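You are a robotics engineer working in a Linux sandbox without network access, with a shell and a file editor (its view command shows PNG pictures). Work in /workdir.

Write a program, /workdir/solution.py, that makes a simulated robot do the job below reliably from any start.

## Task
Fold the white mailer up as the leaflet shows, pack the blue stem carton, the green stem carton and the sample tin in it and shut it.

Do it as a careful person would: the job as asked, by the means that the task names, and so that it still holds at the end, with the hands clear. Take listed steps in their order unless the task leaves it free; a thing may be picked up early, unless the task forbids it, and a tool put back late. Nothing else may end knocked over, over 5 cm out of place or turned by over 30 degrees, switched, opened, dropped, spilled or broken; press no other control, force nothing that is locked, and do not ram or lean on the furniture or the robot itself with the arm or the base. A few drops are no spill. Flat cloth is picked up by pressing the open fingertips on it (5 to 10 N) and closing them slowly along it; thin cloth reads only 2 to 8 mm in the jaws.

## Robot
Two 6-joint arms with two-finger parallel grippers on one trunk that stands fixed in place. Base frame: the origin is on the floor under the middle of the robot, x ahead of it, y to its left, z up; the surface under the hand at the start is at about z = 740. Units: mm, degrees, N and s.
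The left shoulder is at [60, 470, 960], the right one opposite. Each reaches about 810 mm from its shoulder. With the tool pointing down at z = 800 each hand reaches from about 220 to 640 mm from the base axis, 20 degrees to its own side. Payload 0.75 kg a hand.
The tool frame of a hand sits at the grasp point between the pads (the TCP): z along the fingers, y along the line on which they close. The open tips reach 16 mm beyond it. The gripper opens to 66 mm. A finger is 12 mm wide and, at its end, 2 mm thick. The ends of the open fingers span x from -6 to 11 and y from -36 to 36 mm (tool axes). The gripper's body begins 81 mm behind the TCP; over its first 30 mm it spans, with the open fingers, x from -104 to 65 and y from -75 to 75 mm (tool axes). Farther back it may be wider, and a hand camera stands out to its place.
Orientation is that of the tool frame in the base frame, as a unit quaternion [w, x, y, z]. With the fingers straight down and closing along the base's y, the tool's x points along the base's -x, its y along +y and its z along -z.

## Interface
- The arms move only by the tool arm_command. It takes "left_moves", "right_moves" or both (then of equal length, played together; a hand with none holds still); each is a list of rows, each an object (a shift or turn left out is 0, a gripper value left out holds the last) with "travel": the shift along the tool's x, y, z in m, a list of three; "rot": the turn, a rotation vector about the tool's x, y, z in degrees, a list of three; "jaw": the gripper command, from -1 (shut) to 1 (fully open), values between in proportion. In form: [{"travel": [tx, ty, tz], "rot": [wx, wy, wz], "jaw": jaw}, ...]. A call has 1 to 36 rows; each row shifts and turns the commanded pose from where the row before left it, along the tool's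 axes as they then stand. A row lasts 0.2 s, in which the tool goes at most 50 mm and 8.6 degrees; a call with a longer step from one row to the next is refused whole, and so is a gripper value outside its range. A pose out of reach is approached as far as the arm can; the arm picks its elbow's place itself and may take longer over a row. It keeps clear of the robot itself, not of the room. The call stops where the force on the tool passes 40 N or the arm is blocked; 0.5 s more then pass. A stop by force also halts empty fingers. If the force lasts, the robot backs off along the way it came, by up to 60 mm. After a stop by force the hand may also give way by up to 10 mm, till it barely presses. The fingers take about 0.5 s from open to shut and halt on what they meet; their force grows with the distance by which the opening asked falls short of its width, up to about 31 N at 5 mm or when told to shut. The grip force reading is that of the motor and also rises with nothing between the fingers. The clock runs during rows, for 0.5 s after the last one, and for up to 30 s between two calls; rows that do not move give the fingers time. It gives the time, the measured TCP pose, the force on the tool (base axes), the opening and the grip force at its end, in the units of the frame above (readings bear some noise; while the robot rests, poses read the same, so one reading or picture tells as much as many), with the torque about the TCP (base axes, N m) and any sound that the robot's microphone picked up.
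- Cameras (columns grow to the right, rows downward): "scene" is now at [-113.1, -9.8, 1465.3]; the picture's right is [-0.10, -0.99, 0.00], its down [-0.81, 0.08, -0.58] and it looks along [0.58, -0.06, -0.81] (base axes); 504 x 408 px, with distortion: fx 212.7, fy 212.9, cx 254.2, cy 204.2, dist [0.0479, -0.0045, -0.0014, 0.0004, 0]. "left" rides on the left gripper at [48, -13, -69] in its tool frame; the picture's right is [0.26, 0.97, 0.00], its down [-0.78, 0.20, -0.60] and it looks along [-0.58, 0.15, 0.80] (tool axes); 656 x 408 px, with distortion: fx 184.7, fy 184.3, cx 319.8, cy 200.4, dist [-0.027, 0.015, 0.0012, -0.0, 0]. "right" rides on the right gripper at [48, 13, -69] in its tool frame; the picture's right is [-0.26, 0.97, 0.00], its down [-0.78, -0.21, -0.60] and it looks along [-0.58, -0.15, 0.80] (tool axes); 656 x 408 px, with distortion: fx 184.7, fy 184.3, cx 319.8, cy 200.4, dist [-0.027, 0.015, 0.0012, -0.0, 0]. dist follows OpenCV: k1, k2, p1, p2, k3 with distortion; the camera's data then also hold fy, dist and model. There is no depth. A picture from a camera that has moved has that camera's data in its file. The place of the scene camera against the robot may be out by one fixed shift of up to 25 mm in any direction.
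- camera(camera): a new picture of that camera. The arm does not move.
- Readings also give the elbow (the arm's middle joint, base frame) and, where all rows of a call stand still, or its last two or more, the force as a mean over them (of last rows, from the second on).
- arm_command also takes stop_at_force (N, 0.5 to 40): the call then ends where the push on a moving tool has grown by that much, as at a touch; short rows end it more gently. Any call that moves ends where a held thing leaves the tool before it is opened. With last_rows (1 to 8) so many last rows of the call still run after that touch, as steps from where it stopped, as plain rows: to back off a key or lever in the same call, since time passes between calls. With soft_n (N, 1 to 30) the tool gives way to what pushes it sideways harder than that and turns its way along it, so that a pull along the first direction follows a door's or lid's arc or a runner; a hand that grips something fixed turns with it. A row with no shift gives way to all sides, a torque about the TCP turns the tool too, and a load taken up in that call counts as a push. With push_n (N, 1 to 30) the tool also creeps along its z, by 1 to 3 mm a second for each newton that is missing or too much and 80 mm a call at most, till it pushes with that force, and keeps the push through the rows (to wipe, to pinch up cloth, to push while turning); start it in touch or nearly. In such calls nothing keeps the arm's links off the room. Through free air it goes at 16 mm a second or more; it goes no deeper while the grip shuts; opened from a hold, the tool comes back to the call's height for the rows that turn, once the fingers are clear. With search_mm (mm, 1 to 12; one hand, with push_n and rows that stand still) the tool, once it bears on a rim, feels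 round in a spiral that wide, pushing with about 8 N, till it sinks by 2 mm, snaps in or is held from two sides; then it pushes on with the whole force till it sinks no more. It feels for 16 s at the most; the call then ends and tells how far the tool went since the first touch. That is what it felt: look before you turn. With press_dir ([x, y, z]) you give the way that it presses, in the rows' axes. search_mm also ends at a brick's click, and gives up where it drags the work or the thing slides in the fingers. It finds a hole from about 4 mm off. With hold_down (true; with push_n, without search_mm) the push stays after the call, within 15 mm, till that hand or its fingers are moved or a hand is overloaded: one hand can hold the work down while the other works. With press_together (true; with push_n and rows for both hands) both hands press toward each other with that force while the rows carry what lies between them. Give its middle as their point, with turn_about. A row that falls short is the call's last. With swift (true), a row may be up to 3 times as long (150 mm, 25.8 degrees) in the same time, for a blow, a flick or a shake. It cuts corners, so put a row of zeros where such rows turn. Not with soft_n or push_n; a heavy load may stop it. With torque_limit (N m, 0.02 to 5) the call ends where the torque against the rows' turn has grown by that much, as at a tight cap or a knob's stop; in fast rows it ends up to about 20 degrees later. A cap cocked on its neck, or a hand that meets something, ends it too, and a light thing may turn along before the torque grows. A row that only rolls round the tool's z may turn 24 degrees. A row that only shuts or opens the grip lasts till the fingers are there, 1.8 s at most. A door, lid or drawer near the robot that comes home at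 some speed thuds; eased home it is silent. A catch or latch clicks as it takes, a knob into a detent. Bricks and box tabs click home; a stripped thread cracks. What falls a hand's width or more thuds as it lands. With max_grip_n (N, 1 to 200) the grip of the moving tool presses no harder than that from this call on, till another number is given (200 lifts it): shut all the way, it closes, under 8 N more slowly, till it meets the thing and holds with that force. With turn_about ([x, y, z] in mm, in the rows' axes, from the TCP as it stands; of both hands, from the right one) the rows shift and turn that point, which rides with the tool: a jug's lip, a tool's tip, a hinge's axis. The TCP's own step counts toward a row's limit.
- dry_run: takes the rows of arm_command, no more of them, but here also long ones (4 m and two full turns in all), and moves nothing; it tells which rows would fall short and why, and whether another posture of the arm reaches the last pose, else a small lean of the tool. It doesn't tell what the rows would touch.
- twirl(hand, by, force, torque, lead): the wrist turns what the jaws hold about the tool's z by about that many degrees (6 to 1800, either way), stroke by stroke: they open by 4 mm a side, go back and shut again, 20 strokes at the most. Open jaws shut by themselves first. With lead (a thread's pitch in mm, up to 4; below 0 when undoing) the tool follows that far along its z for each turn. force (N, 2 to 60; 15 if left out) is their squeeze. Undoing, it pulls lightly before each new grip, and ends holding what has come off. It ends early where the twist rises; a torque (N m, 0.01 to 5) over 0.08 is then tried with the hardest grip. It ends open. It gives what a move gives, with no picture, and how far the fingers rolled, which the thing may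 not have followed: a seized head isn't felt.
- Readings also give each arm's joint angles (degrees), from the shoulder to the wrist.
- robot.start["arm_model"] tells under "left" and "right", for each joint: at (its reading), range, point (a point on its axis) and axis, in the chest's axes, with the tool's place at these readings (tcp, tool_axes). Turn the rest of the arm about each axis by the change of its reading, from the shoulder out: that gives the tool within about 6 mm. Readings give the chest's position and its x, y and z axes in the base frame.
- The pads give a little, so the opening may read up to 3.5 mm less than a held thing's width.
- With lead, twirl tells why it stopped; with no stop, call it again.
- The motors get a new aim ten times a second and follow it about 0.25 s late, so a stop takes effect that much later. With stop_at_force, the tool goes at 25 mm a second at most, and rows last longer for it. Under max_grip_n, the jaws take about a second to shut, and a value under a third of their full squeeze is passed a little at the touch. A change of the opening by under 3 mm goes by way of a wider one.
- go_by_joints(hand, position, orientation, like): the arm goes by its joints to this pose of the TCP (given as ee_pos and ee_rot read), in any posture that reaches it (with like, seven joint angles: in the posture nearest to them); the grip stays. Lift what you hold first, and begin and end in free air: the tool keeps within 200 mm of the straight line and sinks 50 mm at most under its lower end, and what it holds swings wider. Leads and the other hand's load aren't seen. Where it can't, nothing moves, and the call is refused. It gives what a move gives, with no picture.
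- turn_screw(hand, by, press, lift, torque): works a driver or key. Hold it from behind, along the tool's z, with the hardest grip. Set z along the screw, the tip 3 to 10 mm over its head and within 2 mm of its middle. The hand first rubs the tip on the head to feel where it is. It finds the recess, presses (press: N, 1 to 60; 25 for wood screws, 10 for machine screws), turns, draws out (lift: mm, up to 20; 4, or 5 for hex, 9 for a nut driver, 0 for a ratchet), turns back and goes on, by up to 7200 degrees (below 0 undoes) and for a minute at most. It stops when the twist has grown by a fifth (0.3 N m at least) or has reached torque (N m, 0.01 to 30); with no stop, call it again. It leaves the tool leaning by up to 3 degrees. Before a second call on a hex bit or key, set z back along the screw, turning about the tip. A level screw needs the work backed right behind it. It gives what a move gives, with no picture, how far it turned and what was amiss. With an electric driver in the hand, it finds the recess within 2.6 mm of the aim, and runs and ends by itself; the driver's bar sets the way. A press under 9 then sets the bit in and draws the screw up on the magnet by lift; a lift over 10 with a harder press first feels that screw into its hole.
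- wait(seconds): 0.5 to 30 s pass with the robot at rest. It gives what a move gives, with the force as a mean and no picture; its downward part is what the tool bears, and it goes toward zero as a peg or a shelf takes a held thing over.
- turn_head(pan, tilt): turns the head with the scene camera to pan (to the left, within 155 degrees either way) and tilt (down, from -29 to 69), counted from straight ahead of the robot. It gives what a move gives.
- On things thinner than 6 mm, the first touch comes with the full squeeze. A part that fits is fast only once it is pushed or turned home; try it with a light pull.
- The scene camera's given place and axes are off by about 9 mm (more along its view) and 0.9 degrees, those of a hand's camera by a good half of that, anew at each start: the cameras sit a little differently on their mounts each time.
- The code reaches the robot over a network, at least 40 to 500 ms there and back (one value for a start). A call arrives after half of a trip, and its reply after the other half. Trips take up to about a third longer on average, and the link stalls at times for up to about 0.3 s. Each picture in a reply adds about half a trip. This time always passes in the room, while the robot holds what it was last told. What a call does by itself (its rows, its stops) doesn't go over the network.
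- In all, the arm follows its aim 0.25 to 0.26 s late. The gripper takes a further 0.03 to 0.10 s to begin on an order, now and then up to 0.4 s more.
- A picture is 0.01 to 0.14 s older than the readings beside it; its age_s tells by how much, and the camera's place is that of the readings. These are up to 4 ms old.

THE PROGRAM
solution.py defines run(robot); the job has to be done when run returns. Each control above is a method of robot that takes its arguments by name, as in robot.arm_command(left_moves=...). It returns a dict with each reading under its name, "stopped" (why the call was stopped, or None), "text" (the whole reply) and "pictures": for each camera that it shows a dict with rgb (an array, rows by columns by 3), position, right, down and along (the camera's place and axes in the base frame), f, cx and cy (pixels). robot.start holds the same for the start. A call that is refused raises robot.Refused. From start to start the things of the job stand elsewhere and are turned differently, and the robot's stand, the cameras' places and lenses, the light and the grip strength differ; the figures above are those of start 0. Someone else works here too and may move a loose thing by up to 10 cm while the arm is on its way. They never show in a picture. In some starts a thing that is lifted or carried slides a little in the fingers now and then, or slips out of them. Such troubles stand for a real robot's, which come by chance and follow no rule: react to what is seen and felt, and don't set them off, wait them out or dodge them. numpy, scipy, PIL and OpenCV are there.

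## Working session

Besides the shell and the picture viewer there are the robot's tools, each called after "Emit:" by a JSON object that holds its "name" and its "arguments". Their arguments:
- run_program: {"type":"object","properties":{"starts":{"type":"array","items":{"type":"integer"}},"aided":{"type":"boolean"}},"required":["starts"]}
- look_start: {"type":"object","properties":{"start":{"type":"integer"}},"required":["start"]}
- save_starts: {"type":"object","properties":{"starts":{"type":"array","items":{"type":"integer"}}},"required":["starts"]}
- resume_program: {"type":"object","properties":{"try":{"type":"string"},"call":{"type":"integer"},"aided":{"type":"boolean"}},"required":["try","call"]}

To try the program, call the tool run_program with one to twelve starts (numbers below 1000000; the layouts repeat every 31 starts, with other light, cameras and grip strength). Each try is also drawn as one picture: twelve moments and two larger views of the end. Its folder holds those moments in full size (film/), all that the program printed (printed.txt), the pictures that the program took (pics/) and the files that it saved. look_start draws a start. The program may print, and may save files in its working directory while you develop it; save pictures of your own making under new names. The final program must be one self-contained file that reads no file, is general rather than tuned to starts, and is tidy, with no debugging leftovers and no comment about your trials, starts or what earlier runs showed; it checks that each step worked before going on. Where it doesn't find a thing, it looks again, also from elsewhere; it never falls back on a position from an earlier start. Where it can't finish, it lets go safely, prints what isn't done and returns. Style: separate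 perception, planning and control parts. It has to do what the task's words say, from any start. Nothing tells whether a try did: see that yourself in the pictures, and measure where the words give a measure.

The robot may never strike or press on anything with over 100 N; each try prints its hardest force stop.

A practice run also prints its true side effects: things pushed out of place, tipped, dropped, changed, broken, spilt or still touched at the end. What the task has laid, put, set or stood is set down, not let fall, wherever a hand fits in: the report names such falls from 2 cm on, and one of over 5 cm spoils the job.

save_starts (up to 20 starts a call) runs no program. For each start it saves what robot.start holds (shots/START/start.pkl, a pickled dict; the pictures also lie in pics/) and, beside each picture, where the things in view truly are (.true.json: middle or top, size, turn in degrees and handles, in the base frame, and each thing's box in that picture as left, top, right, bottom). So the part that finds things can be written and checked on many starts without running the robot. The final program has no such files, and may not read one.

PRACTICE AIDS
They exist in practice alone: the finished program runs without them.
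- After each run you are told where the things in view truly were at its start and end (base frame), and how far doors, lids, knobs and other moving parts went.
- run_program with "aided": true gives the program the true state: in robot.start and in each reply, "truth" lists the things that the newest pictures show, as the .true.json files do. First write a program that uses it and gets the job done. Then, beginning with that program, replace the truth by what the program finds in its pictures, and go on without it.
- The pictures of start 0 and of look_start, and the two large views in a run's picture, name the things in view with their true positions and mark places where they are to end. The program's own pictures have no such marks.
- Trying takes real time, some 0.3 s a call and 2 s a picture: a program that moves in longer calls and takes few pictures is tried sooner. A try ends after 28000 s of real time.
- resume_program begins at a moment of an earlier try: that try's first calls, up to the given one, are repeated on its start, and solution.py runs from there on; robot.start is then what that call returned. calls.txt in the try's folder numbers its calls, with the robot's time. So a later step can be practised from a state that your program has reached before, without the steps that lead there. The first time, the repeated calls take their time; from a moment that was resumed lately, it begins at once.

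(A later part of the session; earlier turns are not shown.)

```bash
cd /workdir && ./o
```

```text
== /workdir/runs/024_start14
resumed 150.50 150.50 0.01
67 look 0.00 {x 390.1, y -99.8, z 741.5, yaw -96.9}
82 look 0.99 {x 392.9, y -12.8, z 741.5, yaw -92.8, Rtop 0.3}
89 look 0.99 {x 391.4, y -9.8, z 741.5, yaw -91.1, Rtop 0.3}
CHECKPOINT  024_start14 89
96 look 1.00 {x 392.3, y -10.8, z 741.5, yaw -91.1, Rtop 0.3}
104 front 1 e[-2,1,3] | 1 e[-2,1,4] | 1 e[-2,0,2] | 1 e[-2,0,5] | 1 e[0,-1,1] @ 393.00 -14.00 -91.00 0
107 front 1 e[0,-1,-1] | 1 e[-1,-1,0] | 1 e[0,-2,0] @ 393.00 -14.00 -91.00 0
113 look 0.97 {x 392.8, y -11.1, z 741.5, yaw -90.7, front 0.7}
CHECKPOINT  024_start14 119
122 look 0.98 {x 390.6, y -9.8, z 741.5, yaw -90.5, front 0.7}
128 Rwing/lid/back 10 0 -0 e[7,2,-1] | 19 0 -0 e[9,2,-4] @ 391.00 -14.00 -91.00 0
132 look 0.98 {x 390.8, y -10.2, z 741.5, yaw -90.4, front 0.7, Rwing 2.7}
CHECKPOINT  024_start14 132
15:02:58
```

```bash
cd /workdir && wc -l src/*.py dev/*.py && cat src/00_head.py src/10_card.py
```

```text
   74 src/00_head.py
   93 src/10_card.py
  119 src/20_arm.py
  322 src/30_vision.py
  196 src/40_control.py
   88 src/50_plan.py
   82 src/60_job.py
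   23 dev/cam0.py
  150 dev/dv.py
   48 dev/h0.py
   10 dev/lag.py
   16 dev/mont.py
   21 dev/rect.py
    7 dev/servo.py
   12 dev/t1.py
   41 dev/t2.py
   14 dev/t3.py
   32 dev/t4.py
   51 dev/t5.py
   37 dev/t6.py
   23 dev/t7.py
   22 dev/t8.py
   10 dev/t9.py
 1491 total
"""Fold the white mailer, pack two stem cartons and a tin in it, and shut it.

The file has five parts: models (the card and the arms), perception, control,
planning, and the job itself.  Lengths are in mm, angles in degrees, forces in N.
"""
import copy

import cv2
import numpy as np
from scipy.ndimage import gaussian_filter, gaussian_filter1d, map_coordinates
from scipy.spatial.transform import Rotation

TABLE_Z = 740.0
HANDS = ("left", "right")
X_AXIS, Y_AXIS, UP = np.eye(3)
RAD = np.pi / 180


class StepFailed(Exception):
    """A step of the job could not be done."""


def unit(v):
    v = np.asarray(v, float)
    return v / np.maximum(np.linalg.norm(v, axis=-1, keepdims=True), 1e-9)


def turn(vector):
    """Rotation matrix of a rotation vector in degrees."""
    return cv2.Rodrigues(np.asarray(vector, float) * RAD)[0]


def turn_vector(matrix):
    return Rotation.from_matrix(matrix).as_rotvec() / RAD


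def pose(position=(0, 0, 0), rotation=np.eye(3)):
    result = np.eye(4)
    result[:3, :3], result[:3, 3] = rotation, position
    return result


def inverse(frame):
    return pose(-frame[:3, 3] @ frame[:3, :3], frame[:3, :3].T)


def apply(frame, points):
    return np.asarray(points, float) @ frame[:3, :3].T + frame[:3, 3]


def nudged(frame, step):
    """The frame shifted by step[:3] and turned in place by step[3:]."""
    return pose(frame[:3, 3] + step[:3], turn(step[3:]) @ frame[:3, :3])


def difference(frame, other):
    """The step that nudges `other` onto `frame`."""
    return np.r_[frame[:3, 3] - other[:3, 3], turn_vector(frame[:3, :3] @ other[:3, :3].T)]


def shifted(frame, shift):
    return pose(frame[:3, 3] + shift, frame[:3, :3])


def heading(angle):
    return np.array([np.cos(angle * RAD), np.sin(angle * RAD), 0.0])


def wrapped(angle, period=360.0):
    return (angle + period / 2) % period - period / 2


def cuboid(xs, ys, zs):
    return np.array([(x, y, z) for x in xs for y in ys for z in zs], float)
# ======================================================================
# Models: the mailer
# ======================================================================
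# The mailer's frame lies in the middle of its floor: x to the right, y toward
# the lid, z up.  Outlines and creases are given on the flat blank.

HALF_THICK = 1.5
FLOOR_X, FLOOR_Y, WALL = 88.3, 54.0, 63.0
EAR_X, INNER_X, LID_X = 84.8, 81.6, 77.0
LID_LENGTH, TUCK_LENGTH, INNER_LENGTH = 105.3, 57.0, 61.8
SIDE = {"left": -1, "right": 1}


class Panel:
    """A rigid panel that turns about its crease with its parent; 90 is folded."""

    def __init__(self, parent, pivot, axis, outline):
        self.parent = parent
        self.pivot, self.axis = np.r_[pivot, 0.0], np.r_[axis, 0.0]
        outline = np.array(outline, float)
        anticlockwise = cv2.contourArea(outline.astype(np.float32), True) > 0
        self.outline = outline if anticlockwise else outline[::-1]
        hull = cv2.convexHull(self.outline.astype(np.float32))[:, 0].astype(float)
        self.normals = unit(np.roll(hull, -1, 0) - hull)[:, ::-1] * (1, -1)
        self.offsets = (self.normals * hull).sum(1)

    def outside_by(self, points):
        return (points[..., :2] @ self.normals.T - self.offsets).max(-1)


def build_panels():
    def both_halves(half):
        return half + [(-x, y) for x, y in reversed(half)]

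    lid_y = FLOOR_Y + WALL
    tuck_y = lid_y + LID_LENGTH
    panels = {
        "floor": Panel(None, (0, 0), (0, 0), both_halves([(FLOOR_X, -FLOOR_Y), (FLOOR_X, FLOOR_Y)])),
        "front": Panel("floor", (0, -FLOOR_Y), (-1, 0), both_halves(
            [(3.5, -107), (8.5, -111), (10.5, -117), (EAR_X, -117), (EAR_X, -FLOOR_Y)])),
        "back": Panel("floor", (0, FLOOR_Y), (1, 0), both_halves([(EAR_X, FLOOR_Y), (EAR_X, lid_y)])),
        "lid": Panel("back", (0, lid_y), (1, 0), both_halves([(LID_X, lid_y), (LID_X, tuck_y)])),
        "tuck": Panel("lid", (0, tuck_y), (1, 0), both_halves(
            [(73, tuck_y), (72.3, 262), (65.6, 273.6), (55, 279.2)])),
    }
    ear = [(EAR_X, 57.2), (131, 57.2), (135.1, 61), (135.1, 99.2), (110, 113.7), (EAR_X, 115.3)]
    wing = [(LID_X, 119), (88, 121.7), (100, 127.9), (111, 137.1), (122, 150.3), (131.2, 164),
            (131.2, 196.8), (LID_X, 215.4)]
    strips = [("outer", "floor", FLOOR_X, 55.6, 151.5, 55.6), ("top", "outer", 151.5, 51.8, 158.2, 51.6),
              ("inner", "top", 158.2, 51.6, 220.0, 48.7)]
    for side, sign in SIDE.items():
        axis = (0, -sign)
        for wall, way in (("front", -1), ("back", 1)):
            panels[f"{side} {wall} ear"] = Panel(wall, (sign * EAR_X, 0), axis, np.multiply(ear, (sign, way)))
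        panels[f"{side} wing"] = Panel("lid", (sign * LID_X, 0), axis, np.multiply(wing, (sign, 1)))
        for name, parent, x0, y0, x1, y1 in strips:
            outline = np.multiply([(x0, -y0), (x1, -y1), (x1, y1), (x0, y0)], (sign, 1))
            parent = parent if parent == "floor" else f"{side} {parent}"
            panels[f"{side} {name}"] = Panel(parent, (sign * x0, 0), axis, outline)
    return panels


PANELS = build_panels()
SLOTS = [np.array([(-2.3, -11.2), (-2.3, 11.2), (2.3, 11.2), (2.3, -11.2)]) + (x, y)
         for x in (-81.9, 81.9) for y in (-28.4, 28.4)]
PLACE = ("x", "y", "z", "roll", "pitch", "yaw")
CREASES = tuple(PANELS)[1:]
FREEDOMS = PLACE + CREASES


class Mailer(dict):
    """Where the mailer lies and how far each of its creases is folded."""

    def __init__(self, values=()):
        super().__init__(dict.fromkeys(FREEDOMS, 0.0), z=TABLE_Z + HALF_THICK)
        self.update(values)

    def changed(self, values):
        return Mailer({**self, **values})

    @property
    def frame(self):
        rotation = turn((self["roll"], self["pitch"], 0)) @ turn(UP * self["yaw"])
        return pose((self["x"], self["y"], self["z"]), rotation)

    def panel_frames(self):
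        """For each panel, the map from the flat blank to the world."""
        frames = {"floor": self.frame}
        for name in CREASES:
            panel = PANELS[name]
            rotation = turn(panel.axis * self[name])
            frames[name] = frames[panel.parent] @ pose(panel.pivot - rotation @ panel.pivot, rotation)
        return frames
```

```bash
cd /workdir && cat src/20_arm.py src/40_control.py
```

```text
# ======================================================================
# Models: the arms
# ======================================================================
# A hand's pose is that of its tool frame moved to the middle of the fingertips.

JOINT_AXES = np.array([UP, Y_AXIS, Y_AXIS, X_AXIS, Y_AXIS, X_AXIS])
LINKS = np.array([(0, 0, 0), (59.55, 0, 300), (200, 0, 0), (100, 0, 0), (69.74, 0, 0), (130, 0, 0)], float)
JOINT_RANGE = np.array([(-170, 170), (-100, 69), (-78, 86), (-170, 170), (-102, 123), (-172, 172)], float)
FLANGE_TO_TOOL = turn(Y_AXIS * 90)
TOOL_TO_TIP = pose((3.0, 0.0, 16.0))
FULL_OPENING = 66.0

FINGER_WEDGE = np.array([(x * half, y, z) for half, ys, z in ((4.9, (0, 1.5), 0), (18, (0, 22), -55))
                         for x in (-1, 1) for y in ys], float)
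FINGER_ROOT = cuboid((-18, 26), (0, 29), (-97, -52))
HAND_BODY = [cuboid((-26, 32), (-75, 75), (-128, -97)), cuboid((-25, 25), (-30, 30), (-216, -128)),
             cuboid((-107, -25), (-24, 24), (-145, -97)), cuboid((35, 62), (-28, 28), (-112, -80))]


def finger_blocks(opening):
    """Convex blocks of both fingers, in the hand's frame."""
    return [(block + (0, opening / 2, 0)) * (1, side, 1)
            for block in (FINGER_WEDGE, FINGER_ROOT) for side in (-1, 1)]


class ArmModel:
    """Kinematics of one arm, as its motors read it and as it truly is."""

    # Joint offsets, shift and lean of the base, link lengths, shift and turn of the camera.
    ERROR_SPREAD = np.array([1.5, 1.5, 1.5, 3, 1.5, 1.5, 3, 3, 3, .5, .5, 1, 1, 5, 5, 5, .5, .5, .5])

    def __init__(self, shoulder, camera_mount):
        self.shoulder = np.array(shoulder, float)
        self.camera_mount = camera_mount
        self.errors = np.zeros(len(self.ERROR_SPREAD))

    def chain(self, joints, errors=None):
        """The hand's pose, and a point on each joint's axis with the axis."""
        errors = self.errors if errors is None else errors
        point, rotation = self.shoulder + errors[6:9], turn((errors[9], errors[10], 0))
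        stretch = (1, 1 + errors[11] / 306, 1 + errors[12] / 200, 1, 1, 1)
        points, axes = [], []
        for axis, link, angle, scale in zip(JOINT_AXES, LINKS, joints + errors[:6], stretch):
            points.append(point)
            axes.append(rotation @ axis)
            rotation = rotation @ turn(axis * angle)
            point = point + rotation @ link * scale
        return pose(point, rotation @ FLANGE_TO_TOOL) @ TOOL_TO_TIP, np.array(points), np.array(axes)

    def hand(self, joints, errors=None):
        return self.chain(joints, errors)[0]

    def tool_as_read(self, joints):
        return self.hand(joints, 0 * self.errors) @ inverse(TOOL_TO_TIP)

    def mount(self, errors=None):
        return nudged(self.camera_mount, (self.errors if errors is None else errors)[13:])

    def camera(self, joints, errors=None):
        return self.hand(joints, errors) @ self.mount(errors)

    def jacobian(self, joints, errors=None):
        hand, points, axes = self.chain(joints, errors)
        return hand, np.r_[np.cross(axes, hand[:3, 3] - points).T * RAD, axes.T]

    def solve(self, target, joints, errors=None):
        """Joints near the given ones that put the hand at the target, or None."""
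        for _ in range(40):
            hand, jacobian = self.jacobian(joints, errors)
            miss = difference(target, hand)
            if np.abs(miss).max() < 0.01:
                return joints
            step = np.linalg.solve(jacobian.T @ jacobian + 1e-4 * np.eye(6), jacobian.T @ miss)
            joints = joints + step * min(1, 20 / np.abs(step).max())
        return None

    def posture(self, target):
        """The elbow-up joints for a hand pose, or None where it is out of reach."""
        flange = target[:3, :3] @ FLANGE_TO_TOOL.T
        wrist = (target @ inverse(TOOL_TO_TIP))[:3, 3] - flange @ LINKS[4:].sum(0) - self.shoulder
        upper, fore, span = np.linalg.norm(LINKS[1]), LINKS[2:4, 0].sum(), np.linalg.norm(wrist)
        if not 150 < span < upper + fore:
            return None
        rise = np.arcsin(wrist[2] / span)
        upper_rise = rise + np.arccos((upper ** 2 + span ** 2 - fore ** 2) / (2 * upper * span))
        fore_rise = rise - np.arccos((fore ** 2 + span ** 2 - upper ** 2) / (2 * fore * span))
        waist = np.arctan2(wrist[1], wrist[0]) / RAD
        shoulder = (np.arctan2(LINKS[1, 2], LINKS[1, 0]) - upper_rise) / RAD
        rest = (turn(UP * waist) @ turn(-Y_AXIS * fore_rise / RAD)).T @ flange
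        wrist_joints = np.array([np.arctan2(rest[1, 0], -rest[2, 0]), np.arccos(np.clip(rest[0, 0], -1, 1)),
                                 np.arctan2(rest[0, 1], rest[0, 2])]) / RAD
        if abs(wrist_joints[0]) > 115:
            wrist_joints = wrapped(wrist_joints * (1, -1, 1) + (180, 0, 180))
        joints = self.solve(target, np.r_[waist, shoulder, -fore_rise / RAD - shoulder, wrist_joints] - self.errors[:6])
        return joints if joints is not None and self.margin(joints) >= 0 else None

    @staticmethod
    def margin(joints):
        """How far the joints are from the ends of their ranges."""
        return min((joints - JOINT_RANGE[:, 0]).min(), (JOINT_RANGE[:, 1] - joints).min())

    def weight_torques(self, joints):
        """Torque (N m) of the arm's own weight about each joint."""
        hand, points, axes = self.chain(joints)
        masses = [(1, 0.8, 0.3 * points[1] + 0.7 * points[2]), (2, 0.8, (points[2] + points[3]) / 2),
                  (3, 0.32, (points[3] + points[4]) / 2), (4, 0.41, (points[4] + 2 * points[5]) / 3),
                  (5, 0.7, apply(hand, (-21, 0, -108)))]
        torques = np.zeros(6)
        for joint, mass, centre in masses:
            moments = np.cross(centre - points[:joint + 1], -UP * mass * 0.00981)
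            torques[:joint + 1] += (moments * axes[:joint + 1]).sum(1)
        return torques

    def blocks(self, joints, opening):
        """Convex blocks of the fingers, the hand and the arm, in the world."""
        hand, points, _ = self.chain(joints)
        ball = 40 * np.r_[np.eye(3), -np.eye(3), unit(cuboid((-1, 1), (-1, 1), (-1, 1)))]
        limbs = [np.r_[points[2] + ball, points[4] + ball], np.r_[points[1] + 1.8 * ball, points[2] + 1.8 * ball]]
        return [apply(hand, block) for block in finger_blocks(opening) + HAND_BODY] + limbs
# ======================================================================
# Control: soft arms that follow paths of the true fingertips
# ======================================================================

JOINT_STIFFNESS = np.array([4.0, 4.6, 4.0, 0.8, 1.5, 0.5])  # N m per degree
FINEST_STEP = np.array([0.06, 0.1, 0.15, 0.3, 0.25, 0.5])  # degrees
TRIM_RANGE = np.array([10.0, 20.0, 5.0, 2.0, 2.0, 2.0])  # degrees of travel over which a trim fades
ROWS_PER_CALL = 36
FAST, STEADY, SLOW = 36.0, 12.0, 5.0  # mm per row


def reported_tool(reply, hand):
    w, x, y, z = reply[f"{hand}_ee_rot"]
    return pose(reply[f"{hand}_ee_pos"], Rotation.from_quat((x, y, z, w)).as_matrix())


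class Arm:
    """One arm's readings and commands; it aims ahead of the sag and friction of its joints."""

    def __init__(self, hand, start):
        self.name = hand
        shoulder = np.add(start["chest position"], start["arm_model"][hand]["point"][1])
        mount = inverse(reported_tool(start, hand) @ TOOL_TO_TIP) @ reported_camera(start["pictures"][hand])
        self.model = ArmModel(shoulder, mount)
        self.mirror = np.sign(start["arm_model"][hand]["axis"][0][2])
        # How far each joint rests beyond its aim after it went down (first row) or up.
        self.lag_table = np.array([(0.18, 0.0, 0.55, 0.4, 0.45, 0.3), (-0.18, 0.5, -0.3, -0.2, -0.15, -0.3)])
        self.lag_samples = []
        self.read(start)
        self.restart()

    def read(self, reply):
        waist, shoulder, _, elbow, roll, pitch, twist = reply[f"{self.name}_joint angles"]
        joints = np.array([waist * self.mirror, shoulder, elbow - 90, roll * self.mirror, pitch, twist * self.mirror])
        hand, jacobian = self.model.jacobian(joints, 0 * self.model.errors)
        miss = difference(reported_tool(reply, self.name) @ TOOL_TO_TIP, hand)
        self.joints = joints + np.linalg.solve(jacobian.T @ jacobian + 4 * np.eye(6), jacobian.T @ miss)
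        self.opening = reply[f"{self.name}_grip_width"]

    def restart(self):
        """Take the measured pose as the commanded one, as the robot does after a stop."""
        self.aim, self.goal = self.joints.copy(), self.joints.copy()
        self.way, self.push, self.trim = np.zeros(6), np.zeros(3), np.zeros((2, 6))

    @property
    def pose(self):
        return self.model.hand(self.joints)

    @property
    def goal_pose(self):
        return self.model.hand(self.goal)

    def lifting_lag(self, joints):
        return np.array([0, 0.25 * self.model.weight_torques(joints)[1], 0, 0, 0, 0])

    def learn_lag(self):
        """Refine the lag table after a move through free air."""
        lag = self.joints - self.aim - self.lifting_lag(self.joints) * (self.way < 0)
        self.lag_samples = self.lag_samples or [self.lag_table.copy()] * 2
        self.lag_samples.append(np.where([self.way < -0.99, self.way > 0.99], lag, np.nan))
        middle = np.nanmedian(self.lag_samples, 0)
        self.lag_table = np.nanmean(np.clip(self.lag_samples, middle - 0.5, middle + 0.5), 0)

    def correction(self):
        """The command row that takes out what the last move through free air has missed."""
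        wanted = self.goal
        jacobian = self.model.jacobian(wanted)[1] * np.repeat((1.0, 0.5), 3)[:, None]
        miss = np.linalg.solve(jacobian.T @ jacobian + 2 * np.eye(6), jacobian.T @ jacobian @ (self.joints - wanted))
        self.trim += np.where([self.way < -0.99, self.way > 0.99], miss, 0)
        self.goal = np.where(np.abs(miss) > FINEST_STEP, wanted + miss, wanted)
        return self.row_to(self.aim_for(wanted, self.push))

    def aim_for(self, joints, push):
        """The aim that brings the arm to these joints while it pushes with a force."""
        self.way = np.clip(self.way + (joints - self.goal) / 0.08, -1, 1)
        self.trim *= np.exp(-np.abs(joints - self.goal) / TRIM_RANGE)
        down, up = self.lag_table + self.trim + (self.lifting_lag(joints), np.zeros(6))
        lag = (up + down) / 2 + self.way * (up - down) / 2
        torques = self.model.jacobian(joints)[1][:3].T @ push / RAD / 1000
        self.goal, self.push = joints, push
        return np.clip(joints - lag + torques / JOINT_STIFFNESS, *JOINT_RANGE.T)

    def rows_needed(self, aim):
        step = difference(self.model.tool_as_read(aim), self.model.tool_as_read(self.aim))
        return int(max(np.linalg.norm(step[:3]) / 46, np.linalg.norm(step[3:]) / 8)) + 1

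    def row_to(self, aim):
        step = inverse(self.model.tool_as_read(self.aim)) @ self.model.tool_as_read(aim)
        self.aim = aim
        return {"travel": (step[:3, 3] / 1000).tolist(), "rot": turn_vector(step[:3, :3]).tolist()}


class Hands:
    """Moves one hand or both along straight lines between poses."""

    def __init__(self, robot):
        self.robot = robot
        self.arms = {hand: Arm(hand, robot.start) for hand in HANDS}
        self.heard = []

    def __getitem__(self, hand):
        return self.arms[hand]

    def take(self, reply):
        for arm in self.arms.values():
            arm.read(reply)
        return reply

    def send(self, rows, **options):
        """Play rows for one hand or both; tell whether they ran to their end."""
        count = len(next(iter(rows.values())))
        for first in range(0, count, ROWS_PER_CALL):
            moves = {f"{hand}_moves": part[first:first + ROWS_PER_CALL] for hand, part in rows.items()}
            if self.take(self.robot.arm_command(**moves, **options))["stopped"]:
                for hand in rows:
                    self[hand].restart()
                return False
        return True

    def play(self, joint_paths, opening=None, push=None, **options):
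        rows, aims = {hand: [] for hand in joint_paths}, {}
        for hand, path in joint_paths.items():
            pushes = np.linspace(self[hand].push, np.zeros(3) if push is None else push, min(len(path), 3) + 1)
            aims[hand] = [self[hand].aim_for(joints, pushes[min(index + 1, len(pushes) - 1)])
                          for index, joints in enumerate(path)]
        for together in zip(*aims.values()):
            count = max(self[hand].rows_needed(aim) for hand, aim in zip(aims, together))
            for hand, aim in zip(aims, together):
                rows[hand] += map(self[hand].row_to, np.linspace(self[hand].aim, aim, count + 1)[1:])
        if opening is not None:
            for hand in rows:
                rows[hand][0]["jaw"] = float(np.clip(2 * opening / FULL_OPENING - 1, -1, 1))
        return self.send(rows, **options)

    def follow(self, paths, pace=STEADY, **options):
        """Lead the hands through their lists of poses, reaching each pose together."""
        joint_paths = {hand: [self[hand].goal] for hand in paths}
        for targets in zip(*paths.values()):
            starts = [self[hand].model.hand(joint_paths[hand][-1]) for hand in paths]
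            steps = [difference(target, start) for target, start in zip(targets, starts)]
            count = int(max(max(np.linalg.norm(step[:3]) / pace, np.linalg.norm(step[3:]) / 4.5) for step in steps)) + 1
            for hand, start, step in zip(paths, starts, steps):
                for index in range(1, count + 1):
                    joints = self[hand].model.solve(nudged(start, step * index / count), joint_paths[hand][-1])
                    if joints is None or ArmModel.margin(joints) < -1:
                        raise StepFailed(f"the {hand} hand cannot reach that far")
                    joint_paths[hand].append(joints)
        return self.play({hand: path[1:] for hand, path in joint_paths.items()}, **options)

    def move(self, hand, *poses, **options):
        return self.follow({hand: poses}, **options)

    def swing(self, targets, **options):
        """Go through free air to the given poses, each joint turning evenly."""
        ends = {hand: self[hand].model.posture(target) for hand, target in targets.items()}
        count = 1
        for hand, end in ends.items():
            if end is None:
                raise StepFailed(f"the {hand} hand cannot reach that far")
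            poses = [self[hand].model.hand(joints) for joints in np.linspace(self[hand].goal, end, 9)]
            for step in map(difference, poses[1:], poses):
                count = max(count, 8 * np.linalg.norm(step[:3]) / 28, 8 * np.linalg.norm(step[3:]) / 4.5)
        done = self.play({hand: np.linspace(self[hand].goal, end, int(count) + 2)[1:] for hand, end in ends.items()},
                         **options)
        if done:
            self.rest()
            for hand in targets:
                self[hand].learn_lag()
        return done

    def settle(self, hand, tolerance=1.0, tries=3):
        """Correct a hand in free air until its fingertips are where they were sent."""
        arm = self[hand]
        for _ in range(tries):
            if np.linalg.norm(difference(arm.pose, arm.goal_pose)[:3]) > tolerance:
                self.send({hand: [arm.correction(), {}]})

    def restart_at(self, hand, target):
        """Go through free air by an absolute command, which makes the commanded pose known."""
        arm = self[hand]
        joints = arm.model.posture(target)
        tool = arm.model.tool_as_read(joints)
        x, y, z, w = Rotation.from_matrix(tool[:3, :3]).as_quat().tolist()
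        waist, shoulder, elbow, roll, pitch, twist = (joints * (arm.mirror, 1, 1, arm.mirror, 1, arm.mirror)).tolist()
        way = np.sign(joints - arm.joints)
        self.take(self.robot.go_by_joints(hand=hand, position=tool[:3, 3].tolist(), orientation=[w, x, y, z],
                                          like=[waist, shoulder, 0, elbow + 90, roll, pitch, twist]))
        arm.restart()
        arm.aim, arm.way = joints, way

    def rest(self, seconds=0.5):
        return self.take(self.robot.wait(seconds=seconds))

    def grip(self, hand, opening, **options):
        jaw = float(np.clip(2 * opening / FULL_OPENING - 1, -1, 1))
        return self.send({hand: [{"jaw": jaw}, {}]}, **options)
```

```bash
cd /workdir && cat src/50_plan.py src/60_job.py dev/dv.py solution.py
```

```text
# ======================================================================
# Planning
# ======================================================================


def attitude(along, camera_side):
    """The hand's rotation with the fingers along one direction and its camera toward another."""
    z = unit(along)
    y = unit(np.cross(z, camera_side))
    return np.c_[np.cross(y, z), y, z]


def parking_pose(hand):
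    return pose((330, -SIDE[hand] * 400, TABLE_Z + 240), attitude(-UP, -X_AXIS))


def survey_poses(model, mailer, count=9):
    """Poses from which a hand's camera sees the flat blank, chosen to reveal the arm's errors."""
    middle = apply(mailer.frame, (0, 40, 0))
    outward = unit((middle - model.shoulder) * (1, 1, 0))
    sideways = np.cross(UP, outward)
    random = np.random.default_rng(0)
    options = []
    for _ in range(3000):
        lean, sway, twist, ahead, aside, height = random.uniform((-.4, -.8, -170, -130, -130, 70),
                                                                 (1.1, .8, 170, 100, 130, 160))
        rotation = attitude(lean * outward + sway * sideways - UP, -outward) @ turn(UP * twist)
        target = pose(middle + ahead * outward + aside * sideways + height * UP, rotation)
        camera = target @ model.camera_mount
        sight = camera[:3, :3] @ unit((0, -0.25, 1))
        if sight[2] > -0.7 or sight @ unit(middle - camera[:3, 3]) < 0.93:
            continue
        joints = model.posture(target)
        if joints is not None and model.margin(joints) > 8 and joints[4] > 20 and (target[0, 3] > 340 or height > 130):
            effects = [difference(model.camera(joints, errors), camera)
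                       for errors in model.errors + np.diag(ArmModel.ERROR_SPREAD) * 0.1]
            options.append((target, joints, np.array(effects) * 10 / np.repeat((0.5, 0.15), 3)))
        if len(options) == 80:
            break
    information, chosen = np.eye(len(ArmModel.ERROR_SPREAD)), []
    for _ in range(min(count, len(options))):
        gains = [np.linalg.slogdet(information + effects @ effects.T)[1] for _, _, effects in options]
        chosen.append(options.pop(int(np.argmax(gains))))
        information = information + chosen[-1][2] @ chosen[-1][2].T
    return [target for target, joints, _ in sorted(chosen, key=lambda option: option[1][5])]


def for_hand(hand, frame):
    """A pose in the mailer's frame that was laid out for the right hand, for either hand."""
    return frame if hand == "right" else np.diag((-1.0, 1, 1, 1)) @ frame @ np.diag((1.0, -1, 1, 1))


def stance(hand, along, camera_side):
    """A hand's rotation in the mailer's frame, given as for the right hand."""
    return for_hand(hand, pose(rotation=attitude(along, camera_side)))[:3, :3]


def finger_points(opening):
    """Points along the edges of both fingers, in the hand's frame."""
    share = np.linspace(0, 1, 20)[:, None, None, None]
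    return np.concatenate([(share * block[:, None] + (1 - share) * block[None]).reshape(-1, 3)
                           for block in finger_blocks(opening)])


def touching(mailer, name, spot, rotation, face=-1, opening=0.0):
    """The hand's pose with its fingers against a panel's outer (-1) or inner face, their tips over a spot."""
    panel_frame = mailer.panel_frames()[name]
    hand = pose(apply(panel_frame, (*spot, 0)), mailer.frame[:3, :3] @ rotation)
    points = apply(inverse(panel_frame) @ hand, finger_points(opening))
    depth = (-face * points[PANELS[name].outside_by(points) < 0, 2]).max()
    return shifted(hand, panel_frame[:3, 2] * face * (depth + HALF_THICK))


def angles_between(first, last, step=5.0):
    return np.linspace(first, last, int(abs(last - first) / step) + 2)


def edge_path(mailer, name, spot, rotation, angles, press):
    """Poses in which the side of the shut fingers carries a panel's free edge along its arc."""
    rotation = mailer.frame[:3, :3] @ rotation
    outward = np.cross(UP, PANELS[name].axis)
    points = finger_points(0) @ rotation.T
    foot = points[:, 2].min()
    level = mailer.frame[:3, :3] @ outward
    flank = (points[points[:, 2] < foot + 2 * HALF_THICK] @ -level).max()
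    frames = [mailer.changed({name: angle}).panel_frames()[name] for angle in angles]
    return [pose(apply(frame, np.r_[spot, HALF_THICK] - press * outward) + flank * level - (foot + 2 * HALF_THICK) * UP,
                 rotation) for frame in frames]
# ======================================================================
# The job
# ======================================================================


class Workplace:
    """The robot's hands and cameras, and what it knows of the mailer."""

    def __init__(self, robot):
        self.robot = robot
        self.hands = Hands(robot)
        self.mailer = None
        self.scene_step = np.zeros(6)

    def view(self, camera, spread=(0.5, 0.15)):
        picture = self.robot.camera(camera=camera)["pictures"][camera]
        if camera == "scene":
            view = View(picture, nudged(reported_camera(picture), self.scene_step), spread)
        else:
            view = View(picture, self.hands[camera].model.camera(self.hands[camera].joints), spread)
        for hand, arm in self.hands.arms.items():
            blocks = arm.model.blocks(arm.joints, arm.opening)
            view.hide(blocks[:4] if hand == camera else blocks)
        return view

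    def calibrate(self):
        for hand in HANDS:
            self.hands.restart_at(hand, parking_pose(hand))
        self.hands.take(self.robot.turn_head(pan=-10, tilt=52))
        scene = self.view("scene", (9, 0.9))
        fit = find_flat_blank(scene)
        print('scene', fit.agreement, fit.mailer)
        calibration = Calibration({hand: self.hands[hand].model for hand in HANDS}, fit.mailer)
        for hand in ("right", "left"):
            arm, views = self.hands[hand], []
            for target in survey_poses(arm.model, calibration.mailer):
                self.hands.swing({hand: target})
                known = sum(sighting[0] == hand for sighting in calibration.sightings)
                views.append(self.view(hand, (10, 6 if known < 3 else 2)))
                fit = locate_camera(views[-1], calibration.mailer)
                print(hand, round(fit.agreement, 2), fit.found.sum())
                if fit.agreement > 0.85 and fit.found.sum() > 100:
                    calibration.add_sighting(hand, arm.joints, fit)
                    calibration.solve()
            mount, information, agreement = locate_fingers(views, arm.model.camera_mount, arm.opening)
            print('fingers', agreement, difference(mount, arm.model.camera_mount), arm.model.errors[13:])
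            calibration.add_mount(hand, mount, information)
            print(calibration.solve(), arm.model.errors)
            self.hands.swing({hand: parking_pose(hand)})
        self.mailer = calibration.mailer
        fit = locate_camera(scene, self.mailer)
        self.scene_step = difference(fit.cameras[0], scene.reported)
        print('scene', fit.agreement, self.scene_step, self.mailer)

    def at(self, hand, position, along, camera_side):
        return self.mailer.frame @ for_hand(hand, pose(position, attitude(along, camera_side)))

    def withdraw(self, hand, height=150):
        here = self.hands[hand].goal_pose
        self.hands.move(hand, shifted(here, 10 * UP), pace=SLOW)
        self.hands.move(hand, shifted(here, max(11, TABLE_Z + height - here[2, 3]) * UP), pace=25)

    def hold_down(self, hand, name, spot, along, height=110):
        target = touching(self.mailer, name, np.multiply(spot, (SIDE[hand], 1)), stance(hand, along, -X_AXIS), 1)
        self.hands.swing({hand: shifted(target, height * UP)}, opening=0)
        self.hands.move(hand, shifted(target, 8 * UP), pace=25)
        self.hands.move(hand, target, pace=3, push=-18 * UP)

    def lift_edge(self, hand, name, spot, rotation, angle, height=110):
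        beside, = edge_path(self.mailer, name, spot, rotation, [0], -4)
        self.hands.swing({hand: shifted(beside, height * UP)}, opening=0)
        self.look(hand)
        beside, = edge_path(self.mailer, name, spot, rotation, [0], -4)
        self.hands.move(hand, shifted(beside, 7 * UP), pace=20)
        self.hands.settle(hand)
        self.hands.move(hand, beside, pace=3, push=-1.5 * UP)
        path = edge_path(self.mailer, name, spot, rotation, angles_between(0, angle), 7)
        self.hands.move(hand, path[0], pace=3, push=-1.5 * UP)
        self.trace(hand, path[1:], name, pace=1.5)

    def trace(self, hand, path, name, **options):
        self.hands.move(hand, *path, **options)
"""dev harness: loads src/*.py as module `sol`, logs calls, keeps checkpoints"""
import sys,glob,types,pickle,os,time,numpy as np
np.set_printoptions(suppress=True,linewidth=200,precision=2)
sol=types.ModuleType('sol');sys.modules['sol']=sol
for f in sorted(glob.glob('/workdir/src/*.py')): exec(compile(open(f).read(),f,'exec'),sol.__dict__)
globals().update({k:v for k,v in sol.__dict__.items() if not k.startswith('__')})
def load(p):
    out=[];f=open(p,'rb')
    while True:
        try: out.append(pickle.load(f))
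        except EOFError: return out
class Log:
    def __init__(s,robot,n=0):
        s.r=robot; s.start=robot.start; s.Refused=robot.Refused; s.f=open('log.pkl','wb'); pickle.dump(('start',{},robot.start),s.f); s.last=robot.start; s.n=n; s.truth={}; s.w=None; s.fresh=set()
    def note(s,name,**k):
        pickle.dump(('note',dict(name=name,n=s.n,**k),None),s.f); s.f.flush()
    def __getattr__(s,n):
        def f(**k):
            r=getattr(s.r,n)(**k); s.n+=1; pickle.dump((n,dict(k,n=s.n),r),s.f); s.f.flush()
            if 'left_ee_pos' in r: s.last=r
            if r.get('stopped'): P('STOP',s.n,r['stopped'][:95])
            for l in r['text'].split('\n'):
                if n!='camera' and not l.startswith(('time','left_','right_','chest','head','stop','left joints','right joints')): P('  >>',s.n,l)
            if r.get('truth'):
                s.fresh={t['name'] for t in r['truth']}; s.truth.update({t['name']:t for t in r['truth']})
            return r
        return f
_out=None
def P(*a):
    global _out
    if _out is None: _out=open('out.txt','w')
    def f(x):
        if isinstance(x,dict): return '{'+', '.join(f'{short(k)} {v:.1f}' if isinstance(v,(float,int)) else f'{k} {v}' for k,v in x.items() if not isinstance(v,(float,int)) or abs(v)>.25)+'}'
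        if isinstance(x,float): return f'{x:.2f}'
        return x
    print(*map(f,a),file=_out,flush=True)
def short(k): return k.replace('left ','L').replace('right ','R').replace('front ear','fe').replace('back ear','be')
TN={'front':'front wall','back':'back wall','lid':'lid','tuck':'tuck flap'}
for s_ in HANDS: TN.update({f'{s_} front ear':f'{s_} front ear',f'{s_} back ear':f'{s_} back ear',f'{s_} wing':f'{s_} lid wing',f'{s_} outer':f'{s_} outer wall',f'{s_} top':f'{s_} wall top',f'{s_} inner':f'{s_} inner wall'})
def true_state(T,only=None):
    m={}
    if 'white mailer' in T:
        t=T['white mailer'];m.update(x=t['centre'][0],y=t['centre'][1],yaw=t['yaw'],dz=t['centre'][2]-741.5 if t['centre'][2]>742 else 0,tilt=t['tilt'])
    for k,n in TN.items():
        n='white mailer '+n
        if n in T and (only is None or n in only): m[k]=T[n]['now']
    return m
def tell(w,label=''):
    r=w.robot;P(r.n,label,'t',r.last['time'],true_state(r.truth,r.fresh))
    r.note('state',label=label,truth=true_state(r.truth),mailer=dict(w.mailer or {}),arms={h:(a.model,a.joints,a.opening) for h,a in w.hands.arms.items()})
def tips(w,*hs):
    B=inverse(w.mailer.frame)
    for h in hs or HANDS: P('    ',h,'tip',(B@w.hands[h].pose)[:3,3].round(1),'goal',(B@w.hands[h].goal_pose)[:3,3].round(1),'F',(B[:3,:3]@w.robot.last[h+'_contact_force']).round(),'w',w.hands[h].opening)
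def save(w,label=''):
    r=w.robot;w.robot=w.hands.robot=None
    os.makedirs('/workdir/ck',exist_ok=True) if os.access('/workdir',os.W_OK) else 0
    pickle.dump((w,r.n,r.truth,r.last['time']),open(f'ck_{r.n}.pkl','wb'));w.robot=w.hands.robot=r;P('CHECKPOINT',label,os.path.basename(os.getcwd()),r.n)
def begin(robot,ck=None):
    sol.print=P
    if ck is None: w=sol.Workplace(Log(robot))
    else:
        w,n,T,t=pickle.load(open(f'/workdir/runs/{ck[0]}/ck_{ck[1]}.pkl','rb'));w.robot=w.hands.robot=Log(robot,n);w.robot.truth=T
        if 'left_ee_pos' in robot.start:
            j=w.hands['right'].joints;w.hands.take(robot.start);P('resumed',t,robot.start['time'],abs(j-w.hands['right'].joints).max())
    return w
_view=sol.Workplace.view
def view(self,camera,*a,**k):
    v=_view(self,camera,*a,**k);r=self.robot
    r.note('view',cam=camera,camera=v.camera,spread=v.spread,truth=true_state(r.truth),fresh=true_state(r.truth,r.fresh),mailer=dict(self.mailer or {}),arms={h:(a.model,a.joints,a.opening) for h,a in self.hands.arms.items()});return v
sol.Workplace.view=view

_take=sol.Hands.take
def take(self,reply):
    r=_take(self,reply)
    if hasattr(self.robot,'note'): self.robot.note('servo',truth=true_state(self.robot.truth),d={h:(a.goal.copy(),a.aim.copy(),a.way.copy(),a.joints.copy(),a.push.copy(),a.opening) for h,a in self.arms.items()})
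    return r
sol.Hands.take=take

# ---- clearance helpers
from scipy.spatial import ConvexHull
def planes(b): return np.unique(ConvexHull(b).equations.round(5),axis=0)
def sdf(b,p): e=planes(b); return (p@e[:,:3].T+e[:,3]).max(1)
def dense(b,n=7):
    s=np.linspace(0,1,n)[:,None,None,None]; return (s*b[:,None]+(1-s)*b[None]).reshape(-1,3)
PP={}
for i_,(n_,p_) in enumerate(PANELS.items()):
    lo,hi=p_.outline.min(0),p_.outline.max(0); g=cuboid(np.arange(lo[0],hi[0],3),np.arange(lo[1],hi[1],3),[0])
    PP[n_]=np.r_[g[p_.outside_by(g)<0],EDGES.points[EDGES.panel==i_]]
BN=['f-','f+','r-','r+','rail','wrist','mount','cam','fore','upper']
PLATFORM=cuboid((-300,200),(-700,700),(600,833))
def clear(w,state,mailer=None,lim=8):
    """state {hand:(pose,opening)}"""
    out=[];bl={}
    for h in HANDS:
        a=w.hands[h]
        if h in state:
            j=a.model.posture(state[h][0])
            if j is None: out.append(f'{h} UNREACHABLE'); continue
            if a.model.margin(j)<8 or abs(j[4])<12: out.append(f'{h} joints {j.round()}')
            bl[h]=a.model.blocks(j,state[h][1])
        else: bl[h]=a.model.blocks(a.joints,a.opening)
    for h in bl:
        if h not in state: continue
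        for n,b in zip(BN[:9],bl[h]):
            if n[0]!='f' or n=='fore':
                if b[:,2].min()-TABLE_Z<lim: out.append(f'{h[0]}.{n}-table {b[:,2].min()-TABLE_Z:.0f}')
            d=sdf(PLATFORM,dense(b)).min()
            if d<lim+8: out.append(f'{h[0]}.{n}-platform {d:.0f}')
            for pn,f in (mailer or w.mailer).panel_frames().items():
                d=sdf(b,apply(f,PP[pn])).min()-1.5
                if d<(lim if n[:2] not in('f-','f+') else 2): out.append(f'{h[0]}.{n}-{short(pn)} {d:.0f}')
    if len(bl)==2:
        d=min((min(sdf(a,dense(b)).min(),sdf(b,dense(a)).min()),m,n) for m,a in zip(BN[:9],bl['left']) for n,b in zip(BN[:9],bl['right']))
        if d[0]<25: out.append(f'l.{d[1]}-r.{d[2]} {d[0]:.0f}')
    return '; '.join(out)
def truth(w,*names):
    t=true_state(w.robot.truth,w.robot.fresh); return {short(k):t.get(k,'?') for k in names}
def mir(h,T): return T if h=='right' else np.diag((-1,1,1,1.))@T@np.diag((1,-1,1,1.))
def fin(p,R,op,toward): return pose(np.array(p,float)-R[:,1]*np.sign(R[:,1]@toward)*op/2-R[:,0]*np.clip(R[:,0]@toward*30,-1,1)*4.9,R)
def ftip(w,h,toward):
    T=inverse(w.mailer.frame)@w.hands[h].pose; return (T[:3,3]+T[:3,1]*np.sign(T[:3,1]@toward)*w.hands[h].opening/2+T[:3,0]*np.clip(T[:3,0]@toward*10,-1,1)*4.9).round(1)
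def sync(w):
    t=true_state(w.robot.truth); w.mailer=w.mailer.changed({k:v for k,v in t.items() if k in CREASES})
STEP=[0]
def trace(self,hand,path,name,**o):
    n=STEP[0] or len(path); out=[]
    ch=[name]
    while PANELS[ch[-1]].parent!='floor': ch.append(PANELS[ch[-1]].parent)
    for i in range(0,len(path),n):
        ok=self.hands.move(hand,*path[i:i+n],**o); t=true_state(self.robot.truth); a=self.hands[hand]
        out.append(' '.join(f'{t.get(k,0):.0f}' for k in ch)+' e'+str((self.mailer.frame[:3,:3].T@(a.pose-a.goal_pose)[:3,3]).round().astype(int)).replace(' ',',').replace(',,',',').replace('[,','['))
        if not ok: break
    P(self.robot.n,'/'.join(map(short,ch)),' | '.join(out),'@',t['x'],t['y'],t['yaw'],t['tilt'])
sol.Workplace.trace=trace
def look(self,*cams,names=()):
    views=[self.view(c) for c in cams]; sync(self); t=true_state(self.robot.truth)
    off=self.__dict__.setdefault('off',{k:self.mailer[k]-t[k] for k in('x','y','yaw')})
    g=self.mailer.changed({k:t[k]+off[k] for k in off})
    f=Fit(views,g,{'x':2,'y':2,'yaw':1},(5,3,2,2)); self.mailer=f.mailer; P(self.robot.n,'look',f.agreement,self.mailer)
if not hasattr(sol.Workplace,'look'): sol.Workplace.look=look
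_play=sol.Hands.play
def play(self,joint_paths,*a,**k):
    msg=set()
    for h,p in joint_paths.items():
        p=np.array([self[h].goal]+list(p))
        if abs(np.diff(p,axis=0)).max()>9: msg.add(f'{h} joint step {abs(np.diff(p,axis=0)).max(0).round()} pitch {abs(p[:,4]).min():.0f}')
        if p[:,2].min()<-42: msg.add(f'{h} far {p[:,2].min():.0f}')
    if msg: P('  !!',self.robot.n+1,*msg)
    return _play(self,joint_paths,*a,**k)
sol.Hands.play=play
import sys; sys.path.insert(0,'/workdir/dev')
from dv import *
def run(robot):
    w=begin(robot,('009_start14',67)); H=w.hands
    w.look()
    t=w.robot.truth['blue stem carton']; c=np.array(t['centre'])+(1,3,0); c[2]=744
    R0=attitude((.2,0,-1),-X_AXIS); R=turn(UP*t['yaw'])@R0; to=(560,168)
    H.swing({'left':pose(c+80*UP,R)},opening=66); H.move('left',pose(c,R)); H.grip('left',0,max_grip_n=12)
    H.move('left',pose(c+20*UP,R),pose((*to,764),R0),pose((*to,744),R0),pace=12); H.grip('left',66,max_grip_n=200); w.withdraw('left')
    goal=Mailer({'x':390,'y':-10,'yaw':-90})
    R=attitude((-.3,0,-1),(-1,0,0))
    for k in range(3):
        def at(B,z): return {h:[B@mir(h,pose((130,0,z),R))] for h in HANDS}
        B=w.mailer.frame; G=goal.changed({k:goal[k]+.2*(goal[k]-w.mailer[k]) for k in('x','y','yaw')}).frame
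        H.swing({h:p[0] for h,p in at(B,50).items()},opening=30)
        H.follow(at(B,9)); H.follow(at(B,3),pace=3,push=-4*UP); H.follow(at(G,3),pace=6,push=-4*UP); H.follow(at(G,100),pace=20)
        w.look('right')
        if np.hypot(w.mailer['x']-390,w.mailer['y']+10)<7 and abs(w.mailer['yaw']+90)<2: break
    save(w)
    STEP[0]=3
    w.hold_down('left','floor',(45,25),(-.75,.1,-1))
    R=stance('right',(0,-.14,-1),(0,-1,0))
    w.lift_edge('right','front',(35,-117),R,60)
    w.trace('right',[touching(w.mailer.changed({'front':a}),'front',(35,-107),R) for a in angles_between(65,92)],'front',pace=4)
    H.move('right',*[touching(w.mailer.changed({'front':a}),'front',(35,-112),R) for a in (80,60)]); w.withdraw('right'); w.look('right','left','scene')
    w.withdraw('left')
    w.hold_down('left','lid',(45,165),(-.75,.3,-1))
    save(w)
    R=stance('right',(0,.4,-1),(0,-1,0))
    w.lift_edge('right','right wing',(131.2,185),R,27)
    H.move('right',shifted(H['right'].goal_pose,(0,-25,0))); w.look('right','left','scene')
    save(w)
```

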